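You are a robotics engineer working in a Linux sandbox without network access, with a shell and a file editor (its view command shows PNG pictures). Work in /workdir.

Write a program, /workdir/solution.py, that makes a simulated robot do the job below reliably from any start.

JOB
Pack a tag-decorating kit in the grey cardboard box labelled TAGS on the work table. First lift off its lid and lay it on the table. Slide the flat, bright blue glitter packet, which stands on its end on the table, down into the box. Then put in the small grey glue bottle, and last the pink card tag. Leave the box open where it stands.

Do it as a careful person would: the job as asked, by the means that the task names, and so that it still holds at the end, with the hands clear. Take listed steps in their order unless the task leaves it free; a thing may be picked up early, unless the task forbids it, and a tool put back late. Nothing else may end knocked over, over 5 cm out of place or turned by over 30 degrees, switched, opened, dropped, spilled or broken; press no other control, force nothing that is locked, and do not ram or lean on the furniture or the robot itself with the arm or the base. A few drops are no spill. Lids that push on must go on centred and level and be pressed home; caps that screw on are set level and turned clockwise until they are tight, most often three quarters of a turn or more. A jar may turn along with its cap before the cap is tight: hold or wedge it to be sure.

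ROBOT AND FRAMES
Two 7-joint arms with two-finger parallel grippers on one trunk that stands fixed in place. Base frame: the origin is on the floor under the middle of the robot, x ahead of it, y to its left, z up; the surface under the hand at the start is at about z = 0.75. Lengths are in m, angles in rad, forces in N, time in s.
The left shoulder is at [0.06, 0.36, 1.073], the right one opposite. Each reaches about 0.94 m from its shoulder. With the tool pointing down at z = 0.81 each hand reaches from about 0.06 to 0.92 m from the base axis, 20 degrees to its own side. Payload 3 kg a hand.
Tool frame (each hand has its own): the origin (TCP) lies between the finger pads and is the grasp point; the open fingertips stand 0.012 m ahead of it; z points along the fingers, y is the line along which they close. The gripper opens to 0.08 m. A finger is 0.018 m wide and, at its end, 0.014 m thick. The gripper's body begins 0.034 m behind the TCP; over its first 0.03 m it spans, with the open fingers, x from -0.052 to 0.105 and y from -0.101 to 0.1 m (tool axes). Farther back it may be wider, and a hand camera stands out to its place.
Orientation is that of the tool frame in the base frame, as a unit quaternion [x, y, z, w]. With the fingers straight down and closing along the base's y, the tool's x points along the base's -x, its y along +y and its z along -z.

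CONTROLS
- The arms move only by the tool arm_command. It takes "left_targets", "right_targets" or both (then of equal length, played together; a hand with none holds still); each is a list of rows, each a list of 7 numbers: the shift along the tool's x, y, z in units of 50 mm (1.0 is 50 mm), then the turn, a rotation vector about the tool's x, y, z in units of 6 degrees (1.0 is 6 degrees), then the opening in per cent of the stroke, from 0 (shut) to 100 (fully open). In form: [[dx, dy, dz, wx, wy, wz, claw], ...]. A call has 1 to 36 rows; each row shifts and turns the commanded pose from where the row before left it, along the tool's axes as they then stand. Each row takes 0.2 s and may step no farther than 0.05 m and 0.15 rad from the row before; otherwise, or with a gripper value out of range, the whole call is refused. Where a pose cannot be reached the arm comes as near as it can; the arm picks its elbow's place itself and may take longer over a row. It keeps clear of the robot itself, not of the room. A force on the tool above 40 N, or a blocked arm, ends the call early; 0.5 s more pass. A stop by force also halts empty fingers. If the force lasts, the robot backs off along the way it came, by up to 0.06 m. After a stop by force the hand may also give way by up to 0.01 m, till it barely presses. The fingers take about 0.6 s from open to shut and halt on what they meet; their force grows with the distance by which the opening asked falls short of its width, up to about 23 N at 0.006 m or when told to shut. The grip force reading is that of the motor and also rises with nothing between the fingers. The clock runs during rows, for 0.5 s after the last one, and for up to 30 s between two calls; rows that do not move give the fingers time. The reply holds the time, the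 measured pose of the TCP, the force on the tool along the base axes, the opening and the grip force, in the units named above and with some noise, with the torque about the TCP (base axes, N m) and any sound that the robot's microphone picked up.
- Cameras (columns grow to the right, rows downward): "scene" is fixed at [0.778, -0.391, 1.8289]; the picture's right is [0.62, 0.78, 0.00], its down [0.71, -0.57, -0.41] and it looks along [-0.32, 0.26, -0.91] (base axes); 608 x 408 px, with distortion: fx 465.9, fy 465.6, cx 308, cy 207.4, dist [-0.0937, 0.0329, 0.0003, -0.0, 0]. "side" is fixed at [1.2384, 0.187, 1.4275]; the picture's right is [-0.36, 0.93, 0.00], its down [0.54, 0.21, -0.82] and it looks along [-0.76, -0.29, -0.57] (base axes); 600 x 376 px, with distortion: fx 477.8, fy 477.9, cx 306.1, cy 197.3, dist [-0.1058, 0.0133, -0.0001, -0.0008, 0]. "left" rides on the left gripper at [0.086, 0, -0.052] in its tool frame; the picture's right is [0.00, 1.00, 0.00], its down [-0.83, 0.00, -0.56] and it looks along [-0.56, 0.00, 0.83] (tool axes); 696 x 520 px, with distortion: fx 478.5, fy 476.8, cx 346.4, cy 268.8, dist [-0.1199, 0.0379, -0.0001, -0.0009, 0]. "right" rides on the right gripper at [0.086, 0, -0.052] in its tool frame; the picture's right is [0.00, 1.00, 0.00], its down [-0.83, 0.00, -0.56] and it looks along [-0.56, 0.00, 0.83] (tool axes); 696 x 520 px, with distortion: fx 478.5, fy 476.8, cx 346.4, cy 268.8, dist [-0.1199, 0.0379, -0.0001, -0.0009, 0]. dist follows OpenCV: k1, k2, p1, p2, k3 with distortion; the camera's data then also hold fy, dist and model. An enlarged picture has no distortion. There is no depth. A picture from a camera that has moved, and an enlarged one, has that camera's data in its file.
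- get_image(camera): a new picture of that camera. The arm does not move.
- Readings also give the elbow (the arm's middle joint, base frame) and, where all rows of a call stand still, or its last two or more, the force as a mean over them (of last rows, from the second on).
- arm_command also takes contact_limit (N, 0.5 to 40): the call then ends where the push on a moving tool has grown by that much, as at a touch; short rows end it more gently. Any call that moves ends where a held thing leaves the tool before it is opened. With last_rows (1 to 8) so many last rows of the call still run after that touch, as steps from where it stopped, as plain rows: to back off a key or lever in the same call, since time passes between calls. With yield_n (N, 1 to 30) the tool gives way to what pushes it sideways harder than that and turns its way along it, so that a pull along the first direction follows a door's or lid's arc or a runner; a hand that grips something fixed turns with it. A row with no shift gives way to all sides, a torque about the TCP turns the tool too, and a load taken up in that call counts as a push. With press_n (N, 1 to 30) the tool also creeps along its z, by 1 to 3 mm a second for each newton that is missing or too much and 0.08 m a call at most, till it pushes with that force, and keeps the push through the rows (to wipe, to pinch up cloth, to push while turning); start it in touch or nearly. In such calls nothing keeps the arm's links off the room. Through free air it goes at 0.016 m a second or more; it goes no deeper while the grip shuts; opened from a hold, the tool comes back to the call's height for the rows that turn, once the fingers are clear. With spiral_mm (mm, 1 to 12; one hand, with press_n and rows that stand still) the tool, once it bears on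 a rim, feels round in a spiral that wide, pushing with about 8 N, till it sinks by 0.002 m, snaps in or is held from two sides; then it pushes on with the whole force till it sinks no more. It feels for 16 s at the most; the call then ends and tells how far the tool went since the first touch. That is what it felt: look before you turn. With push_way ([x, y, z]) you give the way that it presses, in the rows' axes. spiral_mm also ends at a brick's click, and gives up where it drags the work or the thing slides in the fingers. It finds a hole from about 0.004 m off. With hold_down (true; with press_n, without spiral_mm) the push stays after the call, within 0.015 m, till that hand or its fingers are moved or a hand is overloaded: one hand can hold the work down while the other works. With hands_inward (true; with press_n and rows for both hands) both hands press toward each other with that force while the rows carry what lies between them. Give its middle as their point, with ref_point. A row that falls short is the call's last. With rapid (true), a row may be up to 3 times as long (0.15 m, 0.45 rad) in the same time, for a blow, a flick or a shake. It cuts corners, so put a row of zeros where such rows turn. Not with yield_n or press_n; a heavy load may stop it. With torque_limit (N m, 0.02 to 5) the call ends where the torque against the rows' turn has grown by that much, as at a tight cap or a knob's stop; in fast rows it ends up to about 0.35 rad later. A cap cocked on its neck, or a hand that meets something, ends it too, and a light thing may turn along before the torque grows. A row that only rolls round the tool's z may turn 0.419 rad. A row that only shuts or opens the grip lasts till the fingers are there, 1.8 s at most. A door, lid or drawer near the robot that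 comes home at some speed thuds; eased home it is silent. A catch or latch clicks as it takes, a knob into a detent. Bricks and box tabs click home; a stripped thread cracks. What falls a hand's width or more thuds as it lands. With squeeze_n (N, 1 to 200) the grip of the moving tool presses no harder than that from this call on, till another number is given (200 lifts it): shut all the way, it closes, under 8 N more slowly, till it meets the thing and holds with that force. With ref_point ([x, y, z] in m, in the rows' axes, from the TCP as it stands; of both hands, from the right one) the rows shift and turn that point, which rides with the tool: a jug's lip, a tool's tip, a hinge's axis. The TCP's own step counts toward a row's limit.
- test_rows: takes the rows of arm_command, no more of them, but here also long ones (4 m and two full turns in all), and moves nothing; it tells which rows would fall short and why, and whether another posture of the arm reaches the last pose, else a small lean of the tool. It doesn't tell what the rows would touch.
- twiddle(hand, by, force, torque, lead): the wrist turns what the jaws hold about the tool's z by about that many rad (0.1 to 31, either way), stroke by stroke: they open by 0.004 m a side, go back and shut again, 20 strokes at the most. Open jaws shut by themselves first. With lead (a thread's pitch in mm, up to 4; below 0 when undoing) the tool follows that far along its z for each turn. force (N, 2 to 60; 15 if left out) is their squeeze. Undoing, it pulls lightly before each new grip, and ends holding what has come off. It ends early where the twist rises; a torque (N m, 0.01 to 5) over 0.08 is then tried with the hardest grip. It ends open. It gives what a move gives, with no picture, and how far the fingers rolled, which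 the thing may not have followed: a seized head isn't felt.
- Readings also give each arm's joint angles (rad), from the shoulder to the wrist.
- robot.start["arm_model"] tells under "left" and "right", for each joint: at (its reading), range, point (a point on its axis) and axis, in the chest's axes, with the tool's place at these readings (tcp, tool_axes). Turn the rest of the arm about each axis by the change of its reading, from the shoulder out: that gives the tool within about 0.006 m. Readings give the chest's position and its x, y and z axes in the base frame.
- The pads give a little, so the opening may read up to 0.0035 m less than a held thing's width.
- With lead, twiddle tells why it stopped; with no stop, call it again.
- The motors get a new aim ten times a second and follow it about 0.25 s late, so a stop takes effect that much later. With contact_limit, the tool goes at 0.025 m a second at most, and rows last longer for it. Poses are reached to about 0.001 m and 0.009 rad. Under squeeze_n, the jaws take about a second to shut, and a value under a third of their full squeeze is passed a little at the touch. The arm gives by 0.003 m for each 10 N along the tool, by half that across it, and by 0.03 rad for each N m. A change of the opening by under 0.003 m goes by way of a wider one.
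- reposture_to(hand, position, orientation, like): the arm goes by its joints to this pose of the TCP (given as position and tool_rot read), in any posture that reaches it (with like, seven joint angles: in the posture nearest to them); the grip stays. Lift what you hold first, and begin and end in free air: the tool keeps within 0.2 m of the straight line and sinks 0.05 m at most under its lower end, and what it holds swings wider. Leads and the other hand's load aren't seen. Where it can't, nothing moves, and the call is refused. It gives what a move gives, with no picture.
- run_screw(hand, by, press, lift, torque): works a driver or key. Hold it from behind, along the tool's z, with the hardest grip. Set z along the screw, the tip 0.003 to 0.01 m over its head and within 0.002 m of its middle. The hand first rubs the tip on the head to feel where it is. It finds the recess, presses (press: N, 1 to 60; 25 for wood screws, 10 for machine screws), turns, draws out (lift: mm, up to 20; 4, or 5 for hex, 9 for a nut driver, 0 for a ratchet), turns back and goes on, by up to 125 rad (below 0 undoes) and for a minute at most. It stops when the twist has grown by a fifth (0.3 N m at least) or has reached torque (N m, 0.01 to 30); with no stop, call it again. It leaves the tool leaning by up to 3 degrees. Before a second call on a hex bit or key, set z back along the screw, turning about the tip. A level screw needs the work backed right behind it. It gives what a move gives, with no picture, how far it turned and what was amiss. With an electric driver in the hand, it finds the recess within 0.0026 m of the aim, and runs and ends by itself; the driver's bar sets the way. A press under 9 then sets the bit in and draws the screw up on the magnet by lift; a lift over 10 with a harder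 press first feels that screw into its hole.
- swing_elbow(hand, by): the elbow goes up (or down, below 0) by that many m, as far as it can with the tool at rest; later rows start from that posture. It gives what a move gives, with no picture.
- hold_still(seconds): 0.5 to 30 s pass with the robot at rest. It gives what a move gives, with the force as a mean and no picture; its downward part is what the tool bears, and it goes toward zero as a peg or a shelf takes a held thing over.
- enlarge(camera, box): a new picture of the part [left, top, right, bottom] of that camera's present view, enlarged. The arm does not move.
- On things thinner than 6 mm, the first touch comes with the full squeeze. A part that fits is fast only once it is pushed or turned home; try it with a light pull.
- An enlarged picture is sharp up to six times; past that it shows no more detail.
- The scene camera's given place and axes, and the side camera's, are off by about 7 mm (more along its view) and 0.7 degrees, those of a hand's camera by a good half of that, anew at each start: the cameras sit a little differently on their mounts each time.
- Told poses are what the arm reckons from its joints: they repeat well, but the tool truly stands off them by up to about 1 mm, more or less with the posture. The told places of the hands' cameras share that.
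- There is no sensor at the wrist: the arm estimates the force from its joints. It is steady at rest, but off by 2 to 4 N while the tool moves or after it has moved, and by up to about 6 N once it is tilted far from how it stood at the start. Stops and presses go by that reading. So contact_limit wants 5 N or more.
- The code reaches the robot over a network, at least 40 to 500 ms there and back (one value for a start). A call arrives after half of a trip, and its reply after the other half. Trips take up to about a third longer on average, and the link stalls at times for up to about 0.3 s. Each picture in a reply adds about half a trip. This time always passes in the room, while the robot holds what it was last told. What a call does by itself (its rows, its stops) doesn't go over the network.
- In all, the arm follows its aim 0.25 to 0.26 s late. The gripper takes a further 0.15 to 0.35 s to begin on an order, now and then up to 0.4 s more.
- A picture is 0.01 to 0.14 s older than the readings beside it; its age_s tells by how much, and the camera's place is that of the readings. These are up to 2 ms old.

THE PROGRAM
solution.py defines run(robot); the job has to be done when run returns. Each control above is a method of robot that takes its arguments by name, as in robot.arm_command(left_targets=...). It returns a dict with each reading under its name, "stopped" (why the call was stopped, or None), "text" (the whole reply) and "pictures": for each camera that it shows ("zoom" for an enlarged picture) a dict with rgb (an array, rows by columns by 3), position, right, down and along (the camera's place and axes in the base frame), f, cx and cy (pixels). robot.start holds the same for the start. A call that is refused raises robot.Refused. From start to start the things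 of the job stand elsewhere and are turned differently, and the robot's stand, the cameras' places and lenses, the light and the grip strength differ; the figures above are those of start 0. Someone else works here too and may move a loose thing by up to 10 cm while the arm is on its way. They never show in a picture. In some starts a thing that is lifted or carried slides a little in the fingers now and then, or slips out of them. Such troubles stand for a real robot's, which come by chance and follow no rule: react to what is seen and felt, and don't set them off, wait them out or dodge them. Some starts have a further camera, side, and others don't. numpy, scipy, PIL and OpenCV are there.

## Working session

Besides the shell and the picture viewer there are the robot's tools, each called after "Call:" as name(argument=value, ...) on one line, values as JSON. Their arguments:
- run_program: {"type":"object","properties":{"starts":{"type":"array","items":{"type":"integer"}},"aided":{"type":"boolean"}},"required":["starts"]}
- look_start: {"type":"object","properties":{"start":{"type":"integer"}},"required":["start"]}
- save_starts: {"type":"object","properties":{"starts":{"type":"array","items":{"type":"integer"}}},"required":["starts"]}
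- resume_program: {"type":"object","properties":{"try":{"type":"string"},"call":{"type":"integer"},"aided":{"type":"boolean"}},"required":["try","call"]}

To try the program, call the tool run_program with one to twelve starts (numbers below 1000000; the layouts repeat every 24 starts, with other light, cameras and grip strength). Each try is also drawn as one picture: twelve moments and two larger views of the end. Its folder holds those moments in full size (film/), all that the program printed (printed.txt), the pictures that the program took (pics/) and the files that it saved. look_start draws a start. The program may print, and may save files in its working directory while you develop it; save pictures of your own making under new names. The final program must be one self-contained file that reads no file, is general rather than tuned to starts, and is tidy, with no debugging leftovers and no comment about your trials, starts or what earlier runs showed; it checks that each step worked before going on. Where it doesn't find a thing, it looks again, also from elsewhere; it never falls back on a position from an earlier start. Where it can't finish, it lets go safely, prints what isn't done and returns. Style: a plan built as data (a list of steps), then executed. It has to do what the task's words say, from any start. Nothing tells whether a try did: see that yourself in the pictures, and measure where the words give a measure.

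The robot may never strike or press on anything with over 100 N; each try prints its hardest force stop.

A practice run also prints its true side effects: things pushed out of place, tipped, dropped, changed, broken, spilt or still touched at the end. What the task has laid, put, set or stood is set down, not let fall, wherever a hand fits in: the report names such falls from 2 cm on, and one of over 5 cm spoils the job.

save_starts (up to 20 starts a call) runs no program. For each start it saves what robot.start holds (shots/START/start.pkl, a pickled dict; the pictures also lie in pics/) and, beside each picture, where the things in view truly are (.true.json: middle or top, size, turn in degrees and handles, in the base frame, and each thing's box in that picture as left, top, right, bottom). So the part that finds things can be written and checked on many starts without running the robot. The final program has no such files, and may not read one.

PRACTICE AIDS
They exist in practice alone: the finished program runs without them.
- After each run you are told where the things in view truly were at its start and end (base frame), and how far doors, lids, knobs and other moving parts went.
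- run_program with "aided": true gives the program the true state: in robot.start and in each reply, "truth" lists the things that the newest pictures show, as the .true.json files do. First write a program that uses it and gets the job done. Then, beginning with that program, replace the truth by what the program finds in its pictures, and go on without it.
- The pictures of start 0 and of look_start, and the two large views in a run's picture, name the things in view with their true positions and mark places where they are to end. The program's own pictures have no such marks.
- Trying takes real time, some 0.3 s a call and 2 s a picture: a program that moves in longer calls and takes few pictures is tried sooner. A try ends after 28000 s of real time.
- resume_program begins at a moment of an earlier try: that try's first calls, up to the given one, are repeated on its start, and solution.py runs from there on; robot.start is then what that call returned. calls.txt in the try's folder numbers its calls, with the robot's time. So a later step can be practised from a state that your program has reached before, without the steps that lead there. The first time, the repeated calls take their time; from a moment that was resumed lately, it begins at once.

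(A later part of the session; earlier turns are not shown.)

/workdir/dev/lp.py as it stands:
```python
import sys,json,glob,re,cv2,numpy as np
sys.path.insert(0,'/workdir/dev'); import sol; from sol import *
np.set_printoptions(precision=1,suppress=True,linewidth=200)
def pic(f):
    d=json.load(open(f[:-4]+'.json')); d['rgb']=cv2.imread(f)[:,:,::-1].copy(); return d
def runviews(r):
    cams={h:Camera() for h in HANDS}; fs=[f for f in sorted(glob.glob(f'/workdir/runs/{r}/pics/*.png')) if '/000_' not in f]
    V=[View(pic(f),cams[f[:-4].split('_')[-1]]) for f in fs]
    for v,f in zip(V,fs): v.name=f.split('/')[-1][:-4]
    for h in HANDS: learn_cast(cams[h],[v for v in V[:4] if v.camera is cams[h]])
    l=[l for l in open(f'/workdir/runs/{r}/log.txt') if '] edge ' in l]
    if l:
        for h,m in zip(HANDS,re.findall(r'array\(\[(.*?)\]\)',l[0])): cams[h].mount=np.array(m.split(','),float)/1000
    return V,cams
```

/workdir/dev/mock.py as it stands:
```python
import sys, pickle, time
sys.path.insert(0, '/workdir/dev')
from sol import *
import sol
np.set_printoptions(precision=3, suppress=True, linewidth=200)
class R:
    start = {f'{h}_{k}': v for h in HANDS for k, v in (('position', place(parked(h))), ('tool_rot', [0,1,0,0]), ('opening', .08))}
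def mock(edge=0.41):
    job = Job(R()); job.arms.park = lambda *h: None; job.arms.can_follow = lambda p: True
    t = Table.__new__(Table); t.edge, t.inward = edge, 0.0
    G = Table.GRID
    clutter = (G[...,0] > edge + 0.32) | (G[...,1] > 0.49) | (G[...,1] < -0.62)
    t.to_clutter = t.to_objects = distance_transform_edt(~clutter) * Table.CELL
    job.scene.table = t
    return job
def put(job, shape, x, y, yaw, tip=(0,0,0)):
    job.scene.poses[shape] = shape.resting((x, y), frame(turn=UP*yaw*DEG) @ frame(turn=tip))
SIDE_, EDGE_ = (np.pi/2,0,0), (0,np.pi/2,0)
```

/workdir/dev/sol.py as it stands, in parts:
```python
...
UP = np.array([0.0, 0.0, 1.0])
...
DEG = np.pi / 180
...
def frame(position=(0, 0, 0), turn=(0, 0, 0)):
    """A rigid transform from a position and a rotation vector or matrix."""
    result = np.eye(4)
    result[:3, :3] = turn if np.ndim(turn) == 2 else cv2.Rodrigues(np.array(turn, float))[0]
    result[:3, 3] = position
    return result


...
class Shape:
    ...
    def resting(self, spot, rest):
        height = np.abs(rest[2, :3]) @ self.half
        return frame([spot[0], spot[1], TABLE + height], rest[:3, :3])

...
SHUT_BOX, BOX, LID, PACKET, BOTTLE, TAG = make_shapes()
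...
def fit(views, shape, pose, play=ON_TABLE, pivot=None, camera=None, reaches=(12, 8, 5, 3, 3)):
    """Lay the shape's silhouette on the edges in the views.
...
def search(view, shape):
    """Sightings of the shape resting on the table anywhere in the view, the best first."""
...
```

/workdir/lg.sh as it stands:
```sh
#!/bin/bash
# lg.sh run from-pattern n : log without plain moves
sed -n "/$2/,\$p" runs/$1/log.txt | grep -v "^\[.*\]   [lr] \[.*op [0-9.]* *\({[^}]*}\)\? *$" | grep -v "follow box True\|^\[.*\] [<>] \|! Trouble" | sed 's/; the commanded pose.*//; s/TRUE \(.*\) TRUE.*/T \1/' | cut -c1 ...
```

View /workdir/pics/a.png

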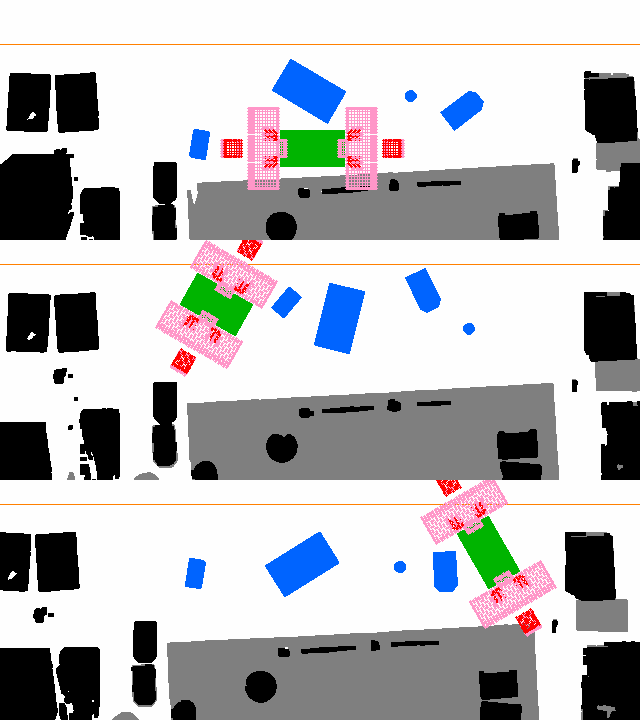

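Call:
run_program(starts=[98,99,101,102,103,106,108,110,111,112,115,117], aided=true)

```text
start 98: the program ran to its end; ended at 476 s after 154 calls; force stops 0; side effects: none; picture: runs/022_start98/film.png
truly, at the start (base frame, m): grey tag box lid middle [0.635, 0.015, 0.882], turned -96.0 degrees; work table top [0.83, -0.1, 0.75], turned -90.0 degrees; blue glitter pack middle [0.571, -0.33, 0.806], turned -86.0 degrees; small glue bottle middle [0.441, -0.199, 0.792], turned -150.0 degrees; pink card tag middle [0.491, 0.068, 0.75], turned -52.0 degrees; grey tag box middle [0.635, 0.015, 0.82], turned -96.0 degrees
truly, at the end (base frame, m): grey tag box lid middle [0.53, 0.257, 0.761], turned -121.0 degrees; work table top [0.83, -0.1, 0.75], turned -90.0 degrees; blue glitter pack middle [0.63, -0.007, 0.81], turned 174.0 degrees; grey box top [0.635, 0.014, 0.754], turned -96.0 degrees; small glue bottle middle [0.657, 0.047, 0.796], turned -120.0 degrees; pink card tag middle [0.618, 0.053, 0.801], turned -96.0 degrees; blue glued book block middle [0.553, 0.56, 0.786], turned 3.0 degrees; rust glued book block middle [0.55, 0.56, 0.762], turned 0.0 degrees; punch lever middle [0.786, -0.7, 0.844], turned to -0.0 degrees (shut 0.0, open 13.0)
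truly, parts that move: punch lever turns from 0 (shut) to 13 (open) degrees: -0 at the start, -0 to -0 on the way, -0 at the end; narrow green page turns from 159 (shut) to 18 (open) degrees: 159 at the start, 159 to 159 on the way, 159 at the end; wide green page turns from 156 (shut) to 15 (open) degrees: 15 at the start, 15 to 15 on the way, 15 at the end; journal front cover turns from 90 (shut) to 0 (open) degrees: 88.7 at the start, 88.7 to 88.7 on the way, 88.7 at the end; magenta doily page turns from 155 (shut) to 13 (open) degrees: 13.3 at the start, 13.3 to 13.3 on the way, 13.3 at the end; title page turns from 154 (shut) to 12 (open) degrees: 11.5 at the start, 11.5 to 11.5 on the way, 11.5 at the end; left table drawer slides from 0 (shut) to 320 (open) mm: 0 at the start, 0 to 0 on the way, 0 at the end
5 done;  calls 154 sim 475.9 real 1055

start 99: the simulator could not run this start; take another

start 101: the simulator could not run this start; take another

start 102: the program did not end by itself; ended at 171 s after 83 calls; force stops 0; side effects: none; picture: runs/022_start102/film.png
truly, at the start (base frame, m): grey tag box lid middle [0.501, -0.105, 0.882], turned -105.0 degrees; work table top [0.83, -0.1, 0.75], turned -90.0 degrees; blue glitter pack middle [0.467, -0.246, 0.806], turned 46.0 degrees; small glue bottle middle [0.519, 0.216, 0.792], turned 29.0 degrees; pink card tag middle [0.563, 0.022, 0.75], turned 105.0 degrees; grey tag box middle [0.501, -0.105, 0.82], turned -105.0 degrees
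truly, at the end (base frame, m): grey tag box lid middle [0.628, 0.222, 0.761], turned -105.0 degrees; work table top [0.83, -0.1, 0.75], turned -90.0 degrees; blue glitter pack middle [0.468, -0.247, 0.806], turned 47.0 degrees; grey box top [0.501, -0.105, 0.754], turned -105.0 degrees; small glue bottle middle [0.519, 0.216, 0.792], turned 29.0 degrees; pink card tag middle [0.563, 0.022, 0.75], turned 105.0 degrees; grey tag box middle [0.501, -0.105, 0.82], turned -105.0 degrees; red flat brush middle [0.764, -0.11, 0.758], turned -86.0 degrees; blue glued book block middle [0.553, 0.56, 0.786], turned 3.0 degrees; green paint dish middle [0.85, -0.25, 0.762], turned -90.0 degrees; rust glued book block middle [0.55, 0.56, 0.762], turned 0.0 degrees; beige card tag middle [0.75, -0.54, 0.75], turned -90.0 degrees; cream cover board middle [0.852, -0.113, 0.754], turned -87.0 degrees
truly, parts that move: punch lever turns from 0 (shut) to 13 (open) degrees: -0 at the start, -0 to -0 on the way, -0 at the end; journal front cover turns from 90 (shut) to 0 (open) degrees: 88.7 at the start, 88.7 to 88.7 on the way, 88.7 at the end; cream journal page turns from 89 (shut) to 5 (open) degrees: 88.9 at the start, 88.9 to 88.9 on the way, 88.9 at the end

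start 103: the program ran to its end; ended at 444 s after 158 calls; force stops 0; side effects: none; picture: runs/022_start103/film.png
truly, at the start (base frame, m): grey tag box lid middle [0.577, -0.128, 0.882], turned 59.0 degrees; work table top [0.88, -0.05, 0.75], turned -90.0 degrees; blue glitter pack middle [0.71, -0.402, 0.806], turned -9.0 degrees; small glue bottle middle [0.589, 0.126, 0.792], turned -148.0 degrees; pink card tag middle [0.622, 0.258, 0.75], turned -142.0 degrees; grey tag box middle [0.577, -0.128, 0.82], turned 59.0 degrees; wooden paste brush middle [0.8, 0.16, 0.758], turned -88.0 degrees
truly, at the end (base frame, m): grey tag box lid middle [0.718, -0.103, 0.761], turned 90.0 degrees; work table top [0.88, -0.05, 0.75], turned -90.0 degrees; blue glitter pack middle [0.588, -0.11, 0.81], turned 149.0 degrees; small glue bottle middle [0.546, -0.148, 0.796], turned -154.0 degrees; pink card tag middle [0.577, -0.169, 0.801], turned -121.0 degrees; blue glued book block middle [0.603, 0.61, 0.786], turned 3.0 degrees; rust glued book block middle [0.6, 0.61, 0.762], turned 0.0 degrees; teal painted board middle [0.6, -0.71, 0.751], turned -86.0 degrees
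truly, parts that move: punch lever turns from 0 (shut) to 13 (open) degrees: -0 at the start, -0 to -0 on the way, -0 at the end; punch pin slides from 0 (shut) to 9 (open) mm: 0 at the start, 0 to 0 on the way, 0 at the end; green fold-out flap turns from 0 (shut) to 180 (open) degrees: 0 at the start, 0 to 0 on the way, 0 at the end; red orange flap turns from 0 (shut) to 180 (open) degrees: 0 at the start, 0 to 0 on the way, 0 at the end; pink and orange flap turns from 0 (shut) to 180 (open) degrees: 0 at the start, 0 to 0 on the way, 0 at the end; rust orange flap turns from 0 (shut) to 180 (open) degrees: 0 at the start, 0 to 0 on the way, 0 at the end; left table drawer slides from 0 (shut) to 320 (open) mm: 0 at the start, 0 to 0 on the way, 0 at the end
5 done;  calls 158 sim 443.5 real 1066

start 106: the program ran to its end; ended at 480 s after 152 calls; force stops 0; side effects: none; picture: runs/022_start106/film.png
truly, at the start (base frame, m): grey tag box lid middle [0.478, -0.109, 0.882], turned -126.0 degrees; work table top [0.78, -0.05, 0.75], turned -90.0 degrees; blue glitter pack middle [0.594, -0.376, 0.806], turned 179.0 degrees; small glue bottle middle [0.596, 0.107, 0.792], turned -103.0 degrees; pink card tag middle [0.458, 0.14, 0.75], turned -28.0 degrees; wooden paste brush middle [0.7, 0.16, 0.758], turned -88.0 degrees; grey cover board middle [0.795, 0.1, 0.754], turned -87.0 degrees; grey tag box middle [0.478, -0.109, 0.82], turned -126.0 degrees; paste dish middle [0.78, 0.24, 0.762], turned -90.0 degrees; wide green page middle [1.009, 0.138, 0.907], turned to 15.0 degrees (shut 156.0, open 15.0); red flat brush middle [0.714, -0.06, 0.758], turned -86.0 degrees; magenta doily page middle [1.012, 0.143, 0.907], turned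 to 13.3 degrees (shut 155.0, open 13.0); title page middle [1.015, 0.147, 0.907], turned to 11.5 degrees (shut 154.0, open 12.0); front cover middle [1.018, 0.151, 0.907], turned to 9.5 degrees (shut 90.0, open 10.0)
truly, at the end (base frame, m): grey tag box lid middle [0.542, 0.319, 0.761], turned -135.0 degrees; work table top [0.78, -0.05, 0.75], turned -90.0 degrees; blue glitter pack middle [0.492, -0.093, 0.81], turned -36.0 degrees; grey box top [0.478, -0.109, 0.754], turned -126.0 degrees; small glue bottle middle [0.474, -0.148, 0.796], turned -111.0 degrees; pink card tag middle [0.46, -0.143, 0.803], turned -126.0 degrees; blue glued book block middle [0.503, 0.61, 0.786], turned 3.0 degrees; punch lever middle [0.736, -0.65, 0.844], turned to -0.0 degrees (shut 0.0, open 13.0); rust glued book block middle [0.5, 0.61, 0.762], turned 0.0 degrees; rubber stamp middle [0.655, 0.545, 0.789], turned -90.0 degrees; teal painted board middle [0.5, -0.71, 0.751], turned -86.0 degrees; index card middle [0.635, 0.65, 0.75], turned -90.0 degrees
truly, parts that move: wide green page turns from 156 (shut) to 15 (open) degrees: 15 at the start, 15 to 15 on the way, 15 at the end; magenta doily page turns from 155 (shut) to 13 (open) degrees: 13.3 at the start, 13.3 to 13.3 on the way, 13.3 at the end; title page turns from 154 (shut) to 12 (open) degrees: 11.5 at the start, 11.5 to 11.5 on the way, 11.5 at the end; front cover turns from 90 (shut) to 10 (open) degrees: 9.5 at the start, 9.5 to 9.5 on the way, 9.5 at the end; punch lever turns from 0 (shut) to 13 (open) degrees: -0 at the start, -0 to -0 on the way, -0 at the end; journal front cover turns from 90 (shut) to 0 (open) degrees: 88.7 at the start, 88.7 to 88.7 on the way, 88.7 at the end; journal back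 cover turns from 90 (shut) to 180 (open) degrees: 89.7 at the start, 89.7 to 89.7 on the way, 89.7 at the end; cream journal page turns from 89 (shut) to 5 (open) degrees: 88.9 at the start, 88.9 to 88.9 on the way, 88.9 at the end
5 done;  calls 152 sim 479.9 real 1055

start 108: the program ran to its end; ended at 450 s after 168 calls; force stops 0; side effects: none; picture: runs/022_start108/film.png
truly, at the start (base frame, m): grey tag box lid middle [0.578, -0.222, 0.882], turned 33.0 degrees; work table top [0.83, -0.1, 0.75], turned -90.0 degrees; blue glitter pack middle [0.553, -0.368, 0.806], turned -94.0 degrees; small glue bottle middle [0.457, 0.115, 0.792], turned -100.0 degrees; pink card tag middle [0.514, -0.084, 0.75], turned 171.0 degrees; grey tag box middle [0.578, -0.222, 0.82], turned 33.0 degrees
truly, at the end (base frame, m): grey tag box lid middle [0.61, 0.24, 0.761], turned 0.0 degrees; work table top [0.83, -0.1, 0.75], turned -90.0 degrees; blue glitter pack middle [0.595, -0.215, 0.81], turned -58.0 degrees; grey box top [0.578, -0.224, 0.754], turned 32.0 degrees; small glue bottle middle [0.558, -0.257, 0.796], turned -1.0 degrees; pink card tag middle [0.548, -0.246, 0.803], turned 32.0 degrees; blue glued book block middle [0.553, 0.56, 0.786], turned 3.0 degrees; rust glued book block middle [0.55, 0.56, 0.762], turned 0.0 degrees; punch lever middle [0.786, -0.7, 0.844], turned to -0.0 degrees (shut 0.0, open 13.0)
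truly, parts that move: punch lever turns from 0 (shut) to 13 (open) degrees: -0 at the start, -0 to -0 on the way, -0 at the end; pink and orange flap turns from 0 (shut) to 180 (open) degrees: 0 at the start, 0 to 0 on the way, 0 at the end; rust orange flap turns from 0 (shut) to 180 (open) degrees: 0 at the start, 0 to 0 on the way, 0 at the end; left table drawer slides from 0 (shut) to 320 (open) mm: 0 at the start, 0 to 0 on the way, 0 at the end
5 done;  calls 168 sim 449.5 real 1061

start 110: the program ran to its end; ended at 270 s after 109 calls; force stops 0; side effects: none; picture: runs/022_start110/film.png
truly, at the start (base frame, m): grey tag box lid middle [0.545, -0.052, 0.882], turned 166.0 degrees; work table top [0.83, -0.05, 0.75], turned -90.0 degrees; blue glitter pack middle [0.505, -0.185, 0.806], turned 139.0 degrees; small glue bottle middle [0.571, 0.271, 0.792], turned -43.0 degrees; pink card tag middle [0.477, 0.159, 0.75], turned 115.0 degrees; grey tag box middle [0.545, -0.052, 0.82], turned 166.0 degrees; wooden paste brush middle [0.75, 0.16, 0.758], turned -88.0 degrees; red flat brush middle [0.764, -0.06, 0.758], turned -86.0 degrees
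truly, at the end (base frame, m): grey tag box lid middle [0.511, -0.36, 0.761], turned -120.0 degrees; work table top [0.83, -0.05, 0.75], turned -90.0 degrees; blue glitter pack middle [0.53, 0.44, 0.806], turned -60.0 degrees; grey box top [0.545, -0.051, 0.754], turned 166.0 degrees; small glue bottle middle [0.571, 0.271, 0.792], turned -43.0 degrees; pink card tag middle [0.477, 0.159, 0.75], turned 115.0 degrees; blue glued book block middle [0.553, 0.61, 0.786], turned 3.0 degrees; rust glued book block middle [0.55, 0.61, 0.762], turned 0.0 degrees; rubber stamp middle [0.705, 0.545, 0.789], turned -90.0 degrees; bone folder middle [0.76, 0.351, 0.756], turned -82.0 degrees; index card middle [0.685, 0.65, 0.75], turned -90.0 degrees; ink pad middle [0.85, 0.39, 0.76], turned -87.0 degrees; wooden paste brush middle [0.75, 0.16, 0.758], turned -88.0 degrees; teal painted board middle [0.55, -0.71, 0.751], turned -86.0 degrees; punch lever middle [0.786, -0.65, 0.844], turned to -0.0 degrees (shut 0.0, open 13.0); paste dish middle [0.83, 0.24, 0.762], turned -90.0 degrees
truly, parts that move: punch lever turns from 0 (shut) to 13 (open) degrees: -0 at the start, -0 to -0 on the way, -0 at the end; punch pin slides from 0 (shut) to 9 (open) mm: 0 at the start, 0 to 0 on the way, 0 at the end; journal back cover turns from 90 (shut) to 180 (open) degrees: 89.7 at the start, 89.7 to 89.7 on the way, 89.7 at the end
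2 done; Trouble: stopped in row 1 (left hand): the held thing left the tool; the commanded pose is now the measured on | Trouble: the left hand fell short of its goal | Trouble: the left hand fell short of its goal | Trouble: the left hand fell short of its goal | Trouble: the left hand fell short of its goal | Trouble: the left hand fell short of its goal | Trouble: the left hand fell short of its goal | Not done: slide the glitter packet into the box; put the glue bottle into the box; put the card tag into the b | Trouble: the left hand fell short of its goal calls 109 sim 269.6 real 833

start 111: the program ran to its end; ended at 453 s after 173 calls; force stops 0; side effects: none; picture: runs/022_start111/film.png
truly, at the start (base frame, m): grey tag box lid middle [0.535, -0.339, 0.882], turned 97.0 degrees; work table top [0.78, -0.1, 0.75], turned -90.0 degrees; blue glitter pack middle [0.414, -0.459, 0.806], turned -159.0 degrees; small glue bottle middle [0.521, -0.036, 0.792], turned 110.0 degrees; pink card tag middle [0.42, 0.249, 0.75], turned -180.0 degrees; grey tag box middle [0.535, -0.339, 0.82], turned 97.0 degrees
truly, at the end (base frame, m): grey tag box lid middle [0.559, 0.24, 0.761], turned 89.0 degrees; work table top [0.78, -0.1, 0.75], turned -90.0 degrees; blue glitter pack middle [0.538, -0.36, 0.81], turned -173.0 degrees; grey box top [0.535, -0.34, 0.754], turned 97.0 degrees; small glue bottle middle [0.549, -0.304, 0.796], turned 72.0 degrees; pink card tag middle [0.51, -0.308, 0.801], turned -83.0 degrees; blue glued book block middle [0.503, 0.56, 0.786], turned 3.0 degrees; rust glued book block middle [0.5, 0.56, 0.762], turned 0.0 degrees; punch lever middle [0.736, -0.7, 0.844], turned to -0.0 degrees (shut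 0.0, open 13.0); rubber stamp middle [0.655, 0.495, 0.789], turned -90.0 degrees; index card middle [0.635, 0.6, 0.75], turned -90.0 degrees; grey tag box middle [0.535, -0.34, 0.82], turned 97.0 degrees; teal painted board middle [0.5, -0.76, 0.751], turned -86.0 degrees
truly, parts that move: punch lever turns from 0 (shut) to 13 (open) degrees: -0 at the start, -0 to -0 on the way, -0 at the end; journal front cover turns from 90 (shut) to 0 (open) degrees: 88.7 at the start, 88.7 to 88.7 on the way, 88.7 at the end; left table drawer slides from 0 (shut) to 320 (open) mm: 0 at the start, 0 to 0 on the way, 0 at the end
5 done; Trouble: stopped in row 5 (right hand): the held thing left the tool; the commanded pose is now the measured o calls 173 sim 453.4 real 1057

start 112: the program ran to its end; ended at 501 s after 178 calls; force stops 0; side effects: none; picture: runs/022_start112/film.png
truly, at the start (base frame, m): grey tag box lid middle [0.533, -0.196, 0.882], turned 47.0 degrees; work table top [0.83, 0.0, 0.75], turned -90.0 degrees; blue glitter pack middle [0.476, -0.373, 0.806], turned 90.0 degrees; small glue bottle middle [0.652, 0.157, 0.792], turned 147.0 degrees; pink card tag middle [0.659, 0.347, 0.75], turned -17.0 degrees; grey tag box middle [0.533, -0.196, 0.82], turned 47.0 degrees; wooden paste brush middle [0.75, 0.21, 0.758], turned -88.0 degrees
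truly, at the end (base frame, m): grey tag box lid middle [0.509, 0.36, 0.761], turned 59.0 degrees; work table top [0.83, 0.0, 0.75], turned -90.0 degrees; blue glitter pack middle [0.547, -0.181, 0.81], turned 137.0 degrees; small glue bottle middle [0.497, -0.207, 0.796], turned 118.0 degrees; pink card tag middle [0.524, -0.238, 0.802], turned -133.0 degrees; blue glued book block middle [0.553, 0.66, 0.786], turned 3.0 degrees; rust glued book block middle [0.55, 0.66, 0.762], turned 0.0 degrees; teal painted board middle [0.55, -0.66, 0.751], turned -86.0 degrees; punch lever middle [0.786, -0.6, 0.844], turned to -0.0 degrees (shut 0.0, open 13.0); rubber stamp middle [0.705, 0.595, 0.789], turned -90.0 degrees
truly, parts that move: punch lever turns from 0 (shut) to 13 (open) degrees: -0 at the start, -0 to -0 on the way, -0 at the end; wide green page turns from 156 (shut) to 15 (open) degrees: 15 at the start, 15 to 15 on the way, 15 at the end; magenta doily page turns from 155 (shut) to 13 (open) degrees: 13.3 at the start, 13.3 to 13.3 on the way, 13.3 at the end; pink and orange flap turns from 0 (shut) to 180 (open) degrees: 0 at the start, 0 to 0 on the way, 0 at the end; rust orange flap turns from 0 (shut) to 180 (open) degrees: 0 at the start, 0 to 0 on the way, 0 at the end; red orange flap turns from 0 (shut) to 180 (open) degrees: 0 at the start, 0 to 0 on the way, 0 at the end; dark page turns from 164 (shut) to 23 (open) degrees: 163.5 at the start, 163.5 to 163.5 on the way, 163.5 at the end; green fold-out flap turns from 0 (shut) to 180 (open) degrees: 0 at the start, 0 to 0 on the way, 0 at the end
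5 done;  calls 178 sim 500.8 real 1097

start 115: the program ran to its end; ended at 458 s after 156 calls; force stops 0; side effects: none; picture: runs/022_start115/film.png
truly, at the start (base frame, m): grey tag box lid middle [0.44, 0.025, 0.882], turned -37.0 degrees; work table top [0.78, 0.0, 0.75], turned -90.0 degrees; blue glitter pack middle [0.493, -0.217, 0.806], turned -63.0 degrees; small glue bottle middle [0.384, 0.298, 0.792], turned -96.0 degrees; pink card tag middle [0.437, 0.435, 0.75], turned -72.0 degrees; green paint dish middle [0.8, -0.15, 0.762], turned -90.0 degrees; red flat brush middle [0.714, -0.01, 0.758], turned -86.0 degrees; grey tag box middle [0.44, 0.025, 0.82], turned -37.0 degrees; black glass paperweight middle [0.86, -0.334, 0.787], turned -90.0 degrees
truly, at the end (base frame, m): grey tag box lid middle [0.581, 0.32, 0.761], turned -105.0 degrees; work table top [0.78, 0.0, 0.75], turned -90.0 degrees; blue glitter pack middle [0.426, 0.036, 0.81], turned -126.0 degrees; small glue bottle middle [0.478, 0.017, 0.796], turned -80.0 degrees; pink card tag middle [0.458, -0.015, 0.801], turned -37.0 degrees; blue glued book block middle [0.503, 0.66, 0.786], turned 3.0 degrees; punch lever middle [0.736, -0.6, 0.844], turned to -0.0 degrees (shut 0.0, open 13.0); rust glued book block middle [0.5, 0.66, 0.762], turned 0.0 degrees; teal painted board middle [0.5, -0.66, 0.751], turned -86.0 degrees; rubber stamp middle [0.655, 0.595, 0.789], turned -90.0 degrees
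truly, parts that move: punch lever turns from 0 (shut) to 13 (open) degrees: -0 at the start, -0 to -0 on the way, -0 at the end; right table drawer slides from 0 (shut) to 320 (open) mm: 0 at the start, 0 to 0 on the way, 0 at the end
5 done;  calls 156 sim 458.4 real 1050

start 117: the program ran to its end; ended at 468 s after 157 calls; force stops 0; side effects: none; picture: runs/022_start117/film.png
truly, at the start (base frame, m): grey tag box lid middle [0.559, -0.146, 0.882], turned 122.0 degrees; work table top [0.83, -0.1, 0.75], turned -90.0 degrees; blue glitter pack middle [0.583, -0.413, 0.806], turned 172.0 degrees; small glue bottle middle [0.566, 0.099, 0.792], turned -129.0 degrees; pink card tag middle [0.578, 0.212, 0.75], turned 92.0 degrees; grey tag box middle [0.559, -0.146, 0.82], turned 122.0 degrees; wooden paste brush middle [0.75, 0.11, 0.758], turned -88.0 degrees
truly, at the end (base frame, m): grey tag box lid middle [0.53, 0.318, 0.761], turned 30.0 degrees; work table top [0.83, -0.1, 0.75], turned -90.0 degrees; blue glitter pack middle [0.55, -0.129, 0.81], turned -148.0 degrees; small glue bottle middle [0.593, -0.165, 0.796], turned -113.0 degrees; pink card tag middle [0.581, -0.173, 0.803], turned 123.0 degrees; blue glued book block middle [0.553, 0.56, 0.786], turned 3.0 degrees; rust glued book block middle [0.55, 0.56, 0.762], turned 0.0 degrees; punch lever middle [0.786, -0.7, 0.844], turned to -0.0 degrees (shut 0.0, open 13.0)
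truly, parts that move: punch lever turns from 0 (shut) to 13 (open) degrees: -0 at the start, -0 to -0 on the way, -0 at the end; punch pin slides from 0 (shut) to 9 (open) mm: 0 at the start, 0 to 0 on the way, 0 at the end; journal front cover turns from 90 (shut) to 0 (open) degrees: 88.7 at the start, 88.7 to 88.7 on the way, 88.7 at the end; cream journal page turns from 89 (shut) to 5 (open) degrees: 88.9 at the start, 88.9 to 88.9 on the way, 88.9 at the end; journal back cover turns from 90 (shut) to 180 (open) degrees: 89.7 at the start, 89.7 to 89.7 on the way, 89.7 at the end; lilac journal page turns from 89 (shut) to 7 (open) degrees: 89.2 at the start, 89.2 to 89.2 on the way, 89.2 at the end; left table drawer slides from 0 (shut) to 320 (open) mm: 0 at the start, 0 to 0 on the way, 0 at the end; pink and orange flap turns from 0 (shut) to 180 (open) degrees: 0 at the start, 0 to 0 on the way, 0 at the end
5 done;  calls 157 sim 468.1 real 1068
```

```bash
cd /workdir; cat runs/022_start102/printed.txt; tail -12 runs/022_start102/log.txt | cut -c1-220; tail -3 runs/022_start102/calls.txt | cut -c1-200; echo ======; sed -n '/< clamp_lid/,$p' runs/022_start110/log.txt | cut -c1-230 | tail -n +12 | head -70
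```

```text
[ 152.3 c69]   l [ 469.  100. 1220.] [-0.2 11.7  0.1] err [-1.  0.  0.] 0.4 F [-0.1 -0.3  0.6] op 0.08   
[ 152.3 c69]   r [ 470.2 -520.3 1219.8] [ 0.1 11.9  0.2] err [ 0.2 -0.3 -0.2] 0.3 F [ 1.1  0.6 -0.8] op 0.0798   
[ 155.9 c72]   l [ 469.1  420.8 1219.8] [-0.3 11.9 -0.1] err [-0.9  0.8 -0.2] 0.4 F [ 0.2 -0.2  0.3] op 0.08   
[ 155.9 c72]   r [ 469.8 -200.8 1219.7] [ 0.  11.9 -0. ] err [-0.2 -0.8 -0.3] 0.1 F [-0.2  0.4  0.4] op 0.0798   
[ 160.7 c75]   l [ 499.3  600.3 1169.1] [-0.2  0.2  0.2] err [-0.7  0.3 -0.9] 0.4 F [ 0.3 -0.8  0. ] op 0.08   
[ 163.0 c76]   r [ 464.1 -249.3  998.8] [15.4 20.  -0.2] err [ 0.   0.4 -0.4] 0.2 F [ 0.5  0.5 -0.2] op 0.0798   
[ 163.0 c77] follow glitter packet True m1.00 s1.00 [ 468.  -247.8  805.5] x46.7 up1 moved 1.0 TRUE [ 468. -247.  806.] 47.0 tilt 0
[ 164.4 c78]   r [ 463.6 -248.6  999.2] [15.4 19.8 -0.3] err [ 0.3  0.4 -0. ] 0.3 F [0.9 0.5 1.3] op 0.0798   
[ 164.4 c79] follow glitter packet True m1.00 s1.00 [ 468.  -247.7  805.5] x46.8 up1 moved 0.1 TRUE [ 468. -247.  806.] 47.0 tilt 0
[ 164.4 c79] > fetch
[ 168.4 c81]   r [ 468.1 -247.5  920. ] [46.7 -0.1  0.2] err [0.1 0.2 0. ] 0.2 F [0.2 0.2 0.9] op 0.0698   
[ 170.2 c82]   r [ 467.7 -247.7  896.9] [46.7 -0.1  0.2] err [-0.3 -0.  -0.1] 0.2 F [-0.7  0.4  1.8] op 0.0698 {'contact_limit': 12}  
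81 168.4 s arm_command
82 170.2 s arm_command
83 170.5 s get_image
======
[ 113.3 c53]   l [ 450.9 -325.3  771.8] [-30.1 -18.2  -0.2] err [ 0.3 -0.2  0.2] 0.3 F [ 1.4 -0.1  0.2] op 0.044   
[ 113.3 c53]   r [ 570.9 -395.2  771.6] [149.8 -17.9  -0.2] err [-0.5 -0.3 -0. ] 0.2 F [-2.   1.  -0.7] op 0.044   
[ 116.0 c54]   l [ 408.6 -300.8 1048.3] [-30.1 -18.2  -0.2] err [-0.4  0.3 -0.3] 0.3 F [-0.3  0.4 -0.6] op 0.044   
[ 116.0 c54]   r [ 612.3 -419.2 1048.8] [149.8 -17.9  -0.2] err [-0.7 -0.3  0.2] 0.2 F [-2.7  1.1  0.4] op 0.044   
[ 122.2 c55]   l [ 501.5  600.3 1168.8] [-0.1 -0.1  0.3] err [ 1.5  0.3 -1.2] 0.4 F [-0.3 -1.   0.4] op 0.0799   
[ 128.8 c56]   r [ 506.3 -360.5  954.7] [ 0.2 20.  -0.3] err [ 0.1 -0.5 -0. ] 0.3 F [-2.9  1.   0.7] op 0.0799   
[ 128.8 c57] follow lid True m1.00 s1.00 [ 511.7 -359.2  761. ] x-120.3 up1 moved 1.0 TRUE [ 511. -360.  761.] -120.0 tilt 0
[ 131.4 c58]   r [ 501.8 -185.1  999.1] [21.5 20.2  0.2] err [ 0.4  0.1 -0.1] 0.2 F [-2.2  1.1 -1. ] op 0.0799   
[ 131.4 c59] follow glitter packet True m1.00 s1.00 [ 505.5 -184.2  805.5] x139.3 up1 moved 1.0 TRUE [ 505. -185.  806.] 139.0 tilt 0
[ 131.4 c59] > fetch
[ 135.4 c60]   r [ 498.7 -599.9 1169.9] [ 0.   0.1 -0.1] err [-1.3  0.1 -0.1] 0.2 F [-0.3  2.1 -0.5] op 0.0799   
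[ 141.4 c62]   l [ 505.6 -184.7  919.9] [-40.6  -0.1   0.1] err [ 0.1 -0.5 -0.1] 0.2 F [ 0.2 -0.9  0.7] op 0.0699   
[ 143.0 c63]   l [ 505.8 -184.7  901.8] [-40.6  -0.1   0.1] err [ 0.3 -0.5 -0.2] 0.2 F [0.7 0.5 0.7] op 0.0699 {'contact_limit': 12}  
[ 143.0 c64] follow glitter packet True m1.00 s1.00 [ 505.3 -185.5  805.5] x138.9 up1 moved 1.2 TRUE [ 505. -185.  806.] 139.0 tilt 0
[ 144.1 c65]   l [ 505.9 -184.8  902. ] [-41.1  -0.1   0.1] err [ 0.8  0.3 -0.2] 0.3 F [0.  0.5 2. ] op 0.0699   
[ 145.3 c66]   l [ 504.9 -185.5  902.2] [-41.1   0.3  -0.1] err [0.2 0.2 0.1] 0.1 F [0.2 0.7 0.6] op 0.0699   
[ 148.0 c67]   l [ 505.  -185.6  860.8] [-41.1   0.3  -0.1] err [0.2 0.1 0.7] 0.1 F [ 0.2 -0.6  0.7] op 0.0699 {'contact_limit': 8}  
[ 150.1 c68]   l [ 504.7 -185.6  859.9] [-41.1   0.3  -0.1] err [-0.1  0.1 -0.2] 0.1 F [0.1 0.1 1.9] op 0.0396   
[ 152.8 c69]   l [ 504.7 -186.   890.2] [-41.1   0.3  -0.1] err [-0.1 -0.4  0.1] 0.1 F [ 0.2 -0.1 -0.4] op 0.0296   
[ 153.8 c70]   l [ 504.8 -185.9  890.2] [-41.1   0.3  -0.1] err [ -46.2   -0.3 -139.8] 0.1 F [ 0.2  0.3 -0.4] op 0.0  stopped in row 1 (left hand): the held thing left the tool [0.12, 0.0, -0.07]
[ 153.8 c70] ! Trouble in fetch stopped in row 1 (left hand): the held thing left the tool; the commanded pose is now the measured one
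[ 153.8 c70] TROUBLE stopped in row 1 (left hand): the held thing left the tool; the commanded pose is now the measured one
[ 156.2 c71]   l [ 504.7 -185.4 1030.5] [-41.1   0.3  -0.1] err [-0.1  0.5  0.5] 0.0 F [ 0.6  0.2 -0.4] op 0.0   
[ 160.1 c72]   l [ 469.6   99.5 1220.3] [-0.1 11.9  0. ] err [-0.4 -0.5  0.3] 0.1 F [0.3 0.  0.1] op 0.0799   
[ 160.1 c72]   r [ 469.3 -520.1 1220.2] [ 0.1 11.9 -0.2] err [-0.7 -0.1  0.2] 0.3 F [-2.8  0.3  1. ] op 0.0799   
[ 164.6 c75]   l [ 469.9  419.6 1219.8] [-0.1 11.9  0. ] err [-0.1 -0.4 -0.2] 0.1 F [-0.2  0.1  0.2] op 0.0799   
[ 164.6 c75]   r [ 469.3 -199.1 1220.6] [ 0.1 11.9 -0.2] err [-0.7  0.9  0.6] 0.3 F [-3.   0.3  0.5] op 0.0799   
[ 169.6 c78]   l [ 500.1  599.6 1170.5] [-0.   0.2  0.2] err [ 0.1 -0.4  0.5] 0.3 F [0.1 0.  0.2] op 0.0799   
[ 172.8 c79]   r [ 526.5 -175.5  963.7] [21.4 20.2  0.1] err [-1.  -0.1 -0. ] 0.2 F [-3.4  0.7 -0.5] op 0.0799   
[ 172.8 c80] follow glitter packet True m1.00 s1.00 [ 531.4 -173.3  770. ] x153.6 up0 moved 0.6 TRUE [ 531. -174.  770.] 154.0 tilt 90
[ 174.4 c81]   r [ 526.5 -175.5  963.9] [21.4 20.  -0. ] err [-0.4 -0.4  0.2] 0.2 F [-2.7  0.6  0. ] op 0.0799   
[ 174.4 c82] follow glitter packet True m1.00 s1.00 [ 531.4 -173.4  770. ] x153.5 up0 moved 0.1 TRUE [ 531. -174.  770.] 154.0 tilt 90
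[ 174.4 c82] > fetch
[ 179.4 c83]   r [ 499.9 -600.4 1170.1] [0.2 0.1 0.2] err [-0.1 -0.4  0.1] 0.3 F [-1.9  0.  -0.3] op 0.0799   
[ 186.3 c85]   l [ 506.9 -222.6  919.3] [-116.4   25.1   -0.1] err [ 0.3  0.7 -0.7] 0.1 F [ 1.3 -0.5  1.1] op 0.0799   
[ 197.7 c86]   l [ 507.  -222.9  811.6] [-116.4   25.1   -0.1] err [ 0.4  0.4 -0.5] 0.1 F [-0.1 -0.7  0.2] op 0.0799 {'contact_limit': 12}  
[ 197.7 c87] follow glitter packet True m1.00 s0.74 [ 531.9 -174.6  770. ] x153.3 up0 moved 1.4 TRUE [ 531. -174.  770.] 154.0 tilt 90
[ 229.2 c88]   l [ 506.4 -224.3  811.7] [-116.4   24.9   -0.1] err [-0.1  0.4 -0.7] 0.2 F [-0.3  0.4  0.2] op 0.0799   
[ 231.9 c89]   l [ 514.6 -208.7  773.3] [-116.4   24.9   -0.1] err [ 0.1  0.1 -0.9] 0.2 F [0.3 0.2 1. ] op 0.0799 {'contact_limit': 8}  
[ 234.0 c90]   l [ 514.7 -208.7  773.5] [-116.4   24.9   -0.1] err [ 0.2  0.1 -0.7] 0.2 F [ 0.3 -0.7  0.1] op 0.071   
[ 235.8 c91]   l [ 514.9 -208.4  803.2] [-116.4   24.9   -0.1] err [ 0.4  0.4 -0.8] 0.1 F [ 0.4 -0.6 -0.7] op 0.071   
[ 238.4 c92]   l [ 514.3 -208.7 1029.5] [-116.4   24.9   -0.1] err [-0.2  0.1 -0.5] 0.1 F [ 0.9 -0.2 -0.8] op 0.071   
[ 238.4 c92] < fetch left cpu 34.8
[ 238.4 c92] > set_down
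[ 238.4 c93]    test: left hand would fall short: row 9 (row 9: joint 5 at its end (1 is at the shoulder); short by 0.08 m and 0.0 rad; no clear posture reaches the last pose from here; it does with the tool turned by [-0.105, 0.0
[ 251.3 c96]   l [528.5 437.8 920.2] [ 30.  -64.9   0.1] err [ 1.  -0.2  0.2] 0.2 F [ 0.7 -1.7 -0.7] op 0.071   
[ 253.8 c97]   l [528.4 438.3 884. ] [ 30.  -64.9   0.1] err [0.9 0.3 0.5] 0.2 F [ 0.4 -0.5 -0.3] op 0.071 {'contact_limit': 12}  
[ 253.8 c98] load glitter packet True m0.74 s0.34 in hand [31.8 -0.8 20.5] lean [65.1 -0.2] world [533.2 440.  846.5] TRUE [531. 440. 846.] -60.0 tilt 179
[ 256.6 c99]   l [527.9 438.3 859.3] [ 28.7 -64.9  -1.2] err [1.7 0.3 1.3] 0.4 F [ 0.5 -0.2  0.7] op 0.071   
[ 257.6 c100]   l [527.9 438.3 859.3] [ 28.7 -64.9  -1.2] err [ 0.   0.  20.3] 0.3 F [ 0.8 -0.4  0.7] op 0.071 {'contact_limit': 5}  
[ 259.2 c101]   l [527.9 438.3 859.3] [ 28.7 -64.9  -1.2] err [0. 0. 0.] 0.0 F [ 0.7 -0.7  0.3] op 0.0799   
[ 261.6 c102]   l [472.6 406.5 889.2] [ 28.7 -64.9  -1.2] err [-0.4 -0.   0.3] 0.0 F [ 0.6 -0.1  0.5] op 0.0799   
[ 261.6 c102] < set_down  cpu 1.2
[ 263.7 c103]   l [472.7 406.9 949.4] [ 28.8 -64.9  -1.4] err [-53.5 -32.3 -49.8] 86.7 F [ 0.1 -1.8 -0.5] op 0.0799   
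[ 263.7 c103] TROUBLE the left hand fell short of its goal
[ 264.7 c104]   l [472.7 406.7 949.2] [ 28.9 -65.   -1.3] err [-53.5 -32.5 -50. ] 86.9 F [ 1.  -1.3 -0.5] op 0.0799   
[ 264.7 c104] TROUBLE the left hand fell short of its goal
[ 265.7 c105]   l [472.7 406.7 949.3] [ 28.9 -65.   -1.3] err [-53.5 -32.5 -49.9] 86.9 F [ 1.1 -1.3 -0.5] op 0.0799   
[ 265.7 c105] TROUBLE the left hand fell short of its goal
[ 266.7 c106]   l [472.7 406.7 949.3] [ 28.9 -65.   -1.3] err [-53.5 -32.5 -49.9] 86.9 F [ 1.1 -1.1 -0.2] op 0.0799   
[ 266.7 c106] TROUBLE the left hand fell short of its goal
[ 267.7 c107]   l [472.7 406.7 949.3] [ 28.9 -65.   -1.3] err [-53.5 -32.5 -49.9] 86.9 F [ 1.  -1.2 -0.1] op 0.0799   
[ 267.7 c107] TROUBLE the left hand fell short of its goal
[ 268.6 c108]   l [472.7 406.7 949.3] [ 28.9 -65.   -1.3] err [-53.5 -32.5 -49.9] 86.9 F [ 1.1 -1.3  0. ] op 0.0799   
[ 268.6 c108] TROUBLE the left hand fell short of its goal
[ 269.6 c109]   l [472.7 406.7 949.3] [ 28.9 -65.   -1.3] err [ -27.3 -193.3 -220.7] 70.8 F [ 1.  -1.6  0.1] op 0.0799   
[ 269.6 c109] TROUBLE the left hand fell short of its goal
```

View /workdir/runs/022_start110/film.png

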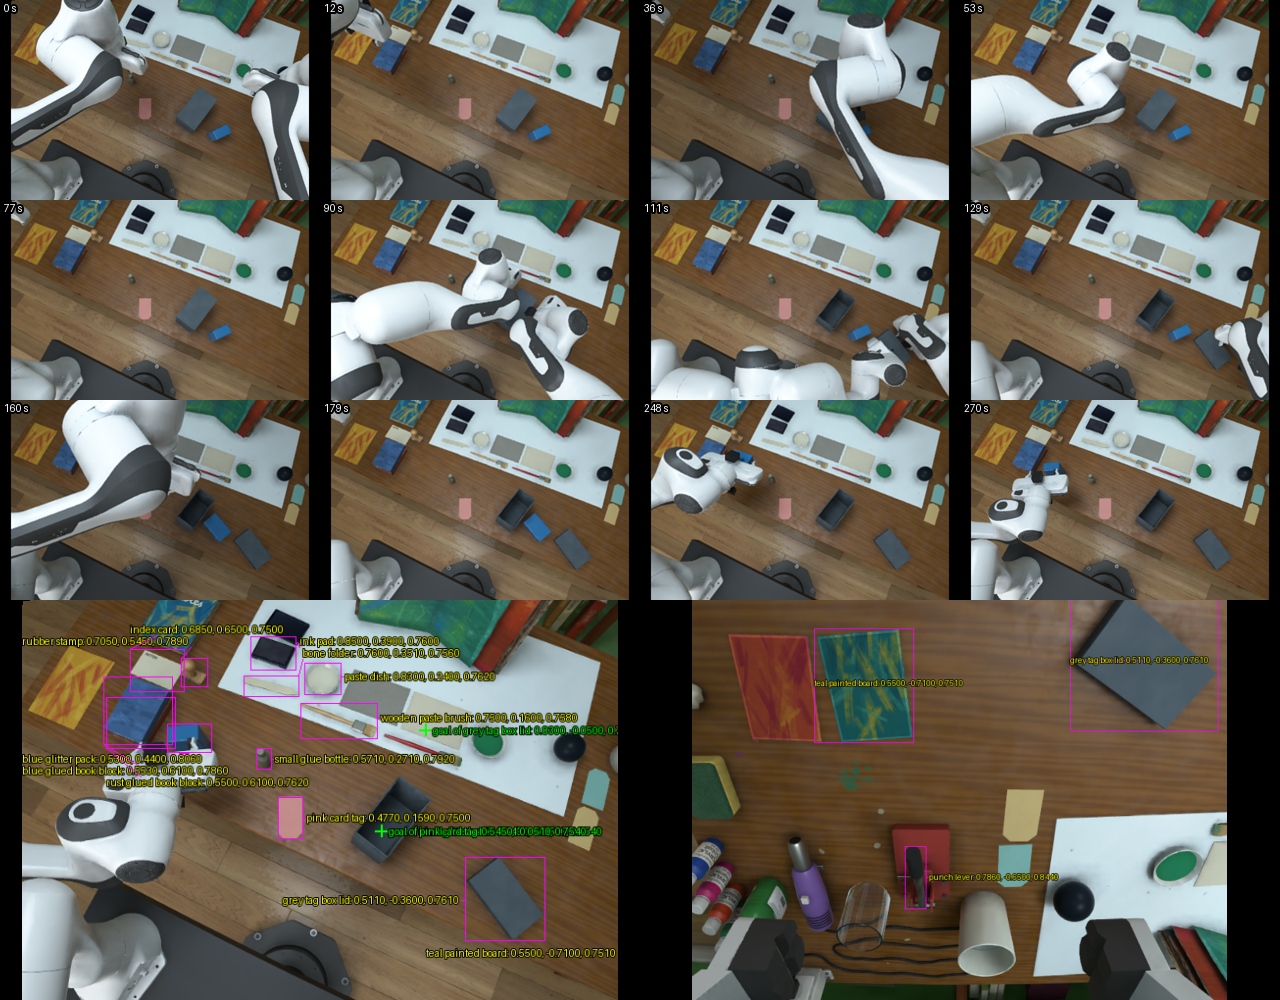

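```bash
cd /workdir && ./lg.sh 022_start102 'clamp_lid' 30; ls runs/022_start102/pics | tail -4; ls runs | grep 022; free -m; nproc; cat > /tmp/t.py <<'E'
import sys,time; sys.path.insert(0,'/workdir/dev')
from lp import *
from mock import *
for r,n,pose in (('022_start102','083',PACKET.resting((.468,-.2477),frame(turn=UP*46.8*DEG))),('022_start110','087',PACKET.resting((.5314,-.1734),frame(turn=UP*153.5*DEG)@frame(turn=(np.pi/2,0,0))))):
    V,c=runviews(r); v=[v for v in V if v.name.startswith(n)]
    if not v: print('none'); continue
    t=time.process_time(); s=fit(v,PACKET,pose); print(r,s.match,s.seen,time.process_time()-t)
    t=time.process_time(); S=search(v[0],PACKET); print(len(S),time.process_time()-t)
E
python3 /tmp/t.py; grep -h "cpu" runs/022_start*/log.txt | awk '{print $NF}' | sort -n | tail -5
```

```text
[  99.9 c47] follow glue bottle True m0.92 s1.00 [519.2 215.2 792.5] x9.7 up1 moved 1.0 TRUE [519. 216. 792.] 29.0 tilt 0
[  99.9 c47] follow card tag True m0.99 s0.50 [562.6  21.3 750.4] x-75.9 up-0 moved 0.6 TRUE [563.  22. 750.] 105.0 tilt 0
[ 121.5 c54] follow lid True m1.00 s1.00 [627.7 221.4 761. ] x74.6 up1 moved 1.4 TRUE [628. 222. 761.] -105.0 tilt 0
[ 128.9 c57] follow glitter packet True m1.00 s1.00 [ 467.1 -247.5  805.5] x46.3 up1 moved 0.6 TRUE [ 467. -246.  806.] 46.0 tilt 0
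[ 134.7 c61] follow glitter packet True m0.94 s1.00 [ 466.5 -247.5  805.5] x46.5 up1 moved 0.6 TRUE [ 467. -246.  806.] 46.0 tilt 0
[ 145.1 c67]   r [ 466.8 -247.2  884.8] [46.6 -0.1  0.3] err [ 0.   0.3 -0.2] 0.3 F [-0.2 -0.4 -0.8] op 0.0  stopped in row 5 (right hand): the held thing left the tool [
[ 145.1 c67] TROUBLE stopped in row 5 (right hand): the held thing left the tool
[ 163.0 c77] follow glitter packet True m1.00 s1.00 [ 468.  -247.8  805.5] x46.7 up1 moved 1.0 TRUE [ 468. -247.  806.] 47.0 tilt 0
[ 164.4 c79] follow glitter packet True m1.00 s1.00 [ 468.  -247.7  805.5] x46.8 up1 moved 0.1 TRUE [ 468. -247.  806.] 47.0 tilt 0
099_right.json
099_right.png
104_right.json
104_right.png
022_start101
022_start102
022_start103
022_start106
022_start108
022_start110
022_start111
022_start112
022_start115
022_start117
022_start98
022_start99
               total        used        free      shared  buff/cache   available
Mem:            3984         345        3604          13         258        3638
Swap:              0           0           0
2
none
none
34.4
34.7
34.8
36.8
37.3
```

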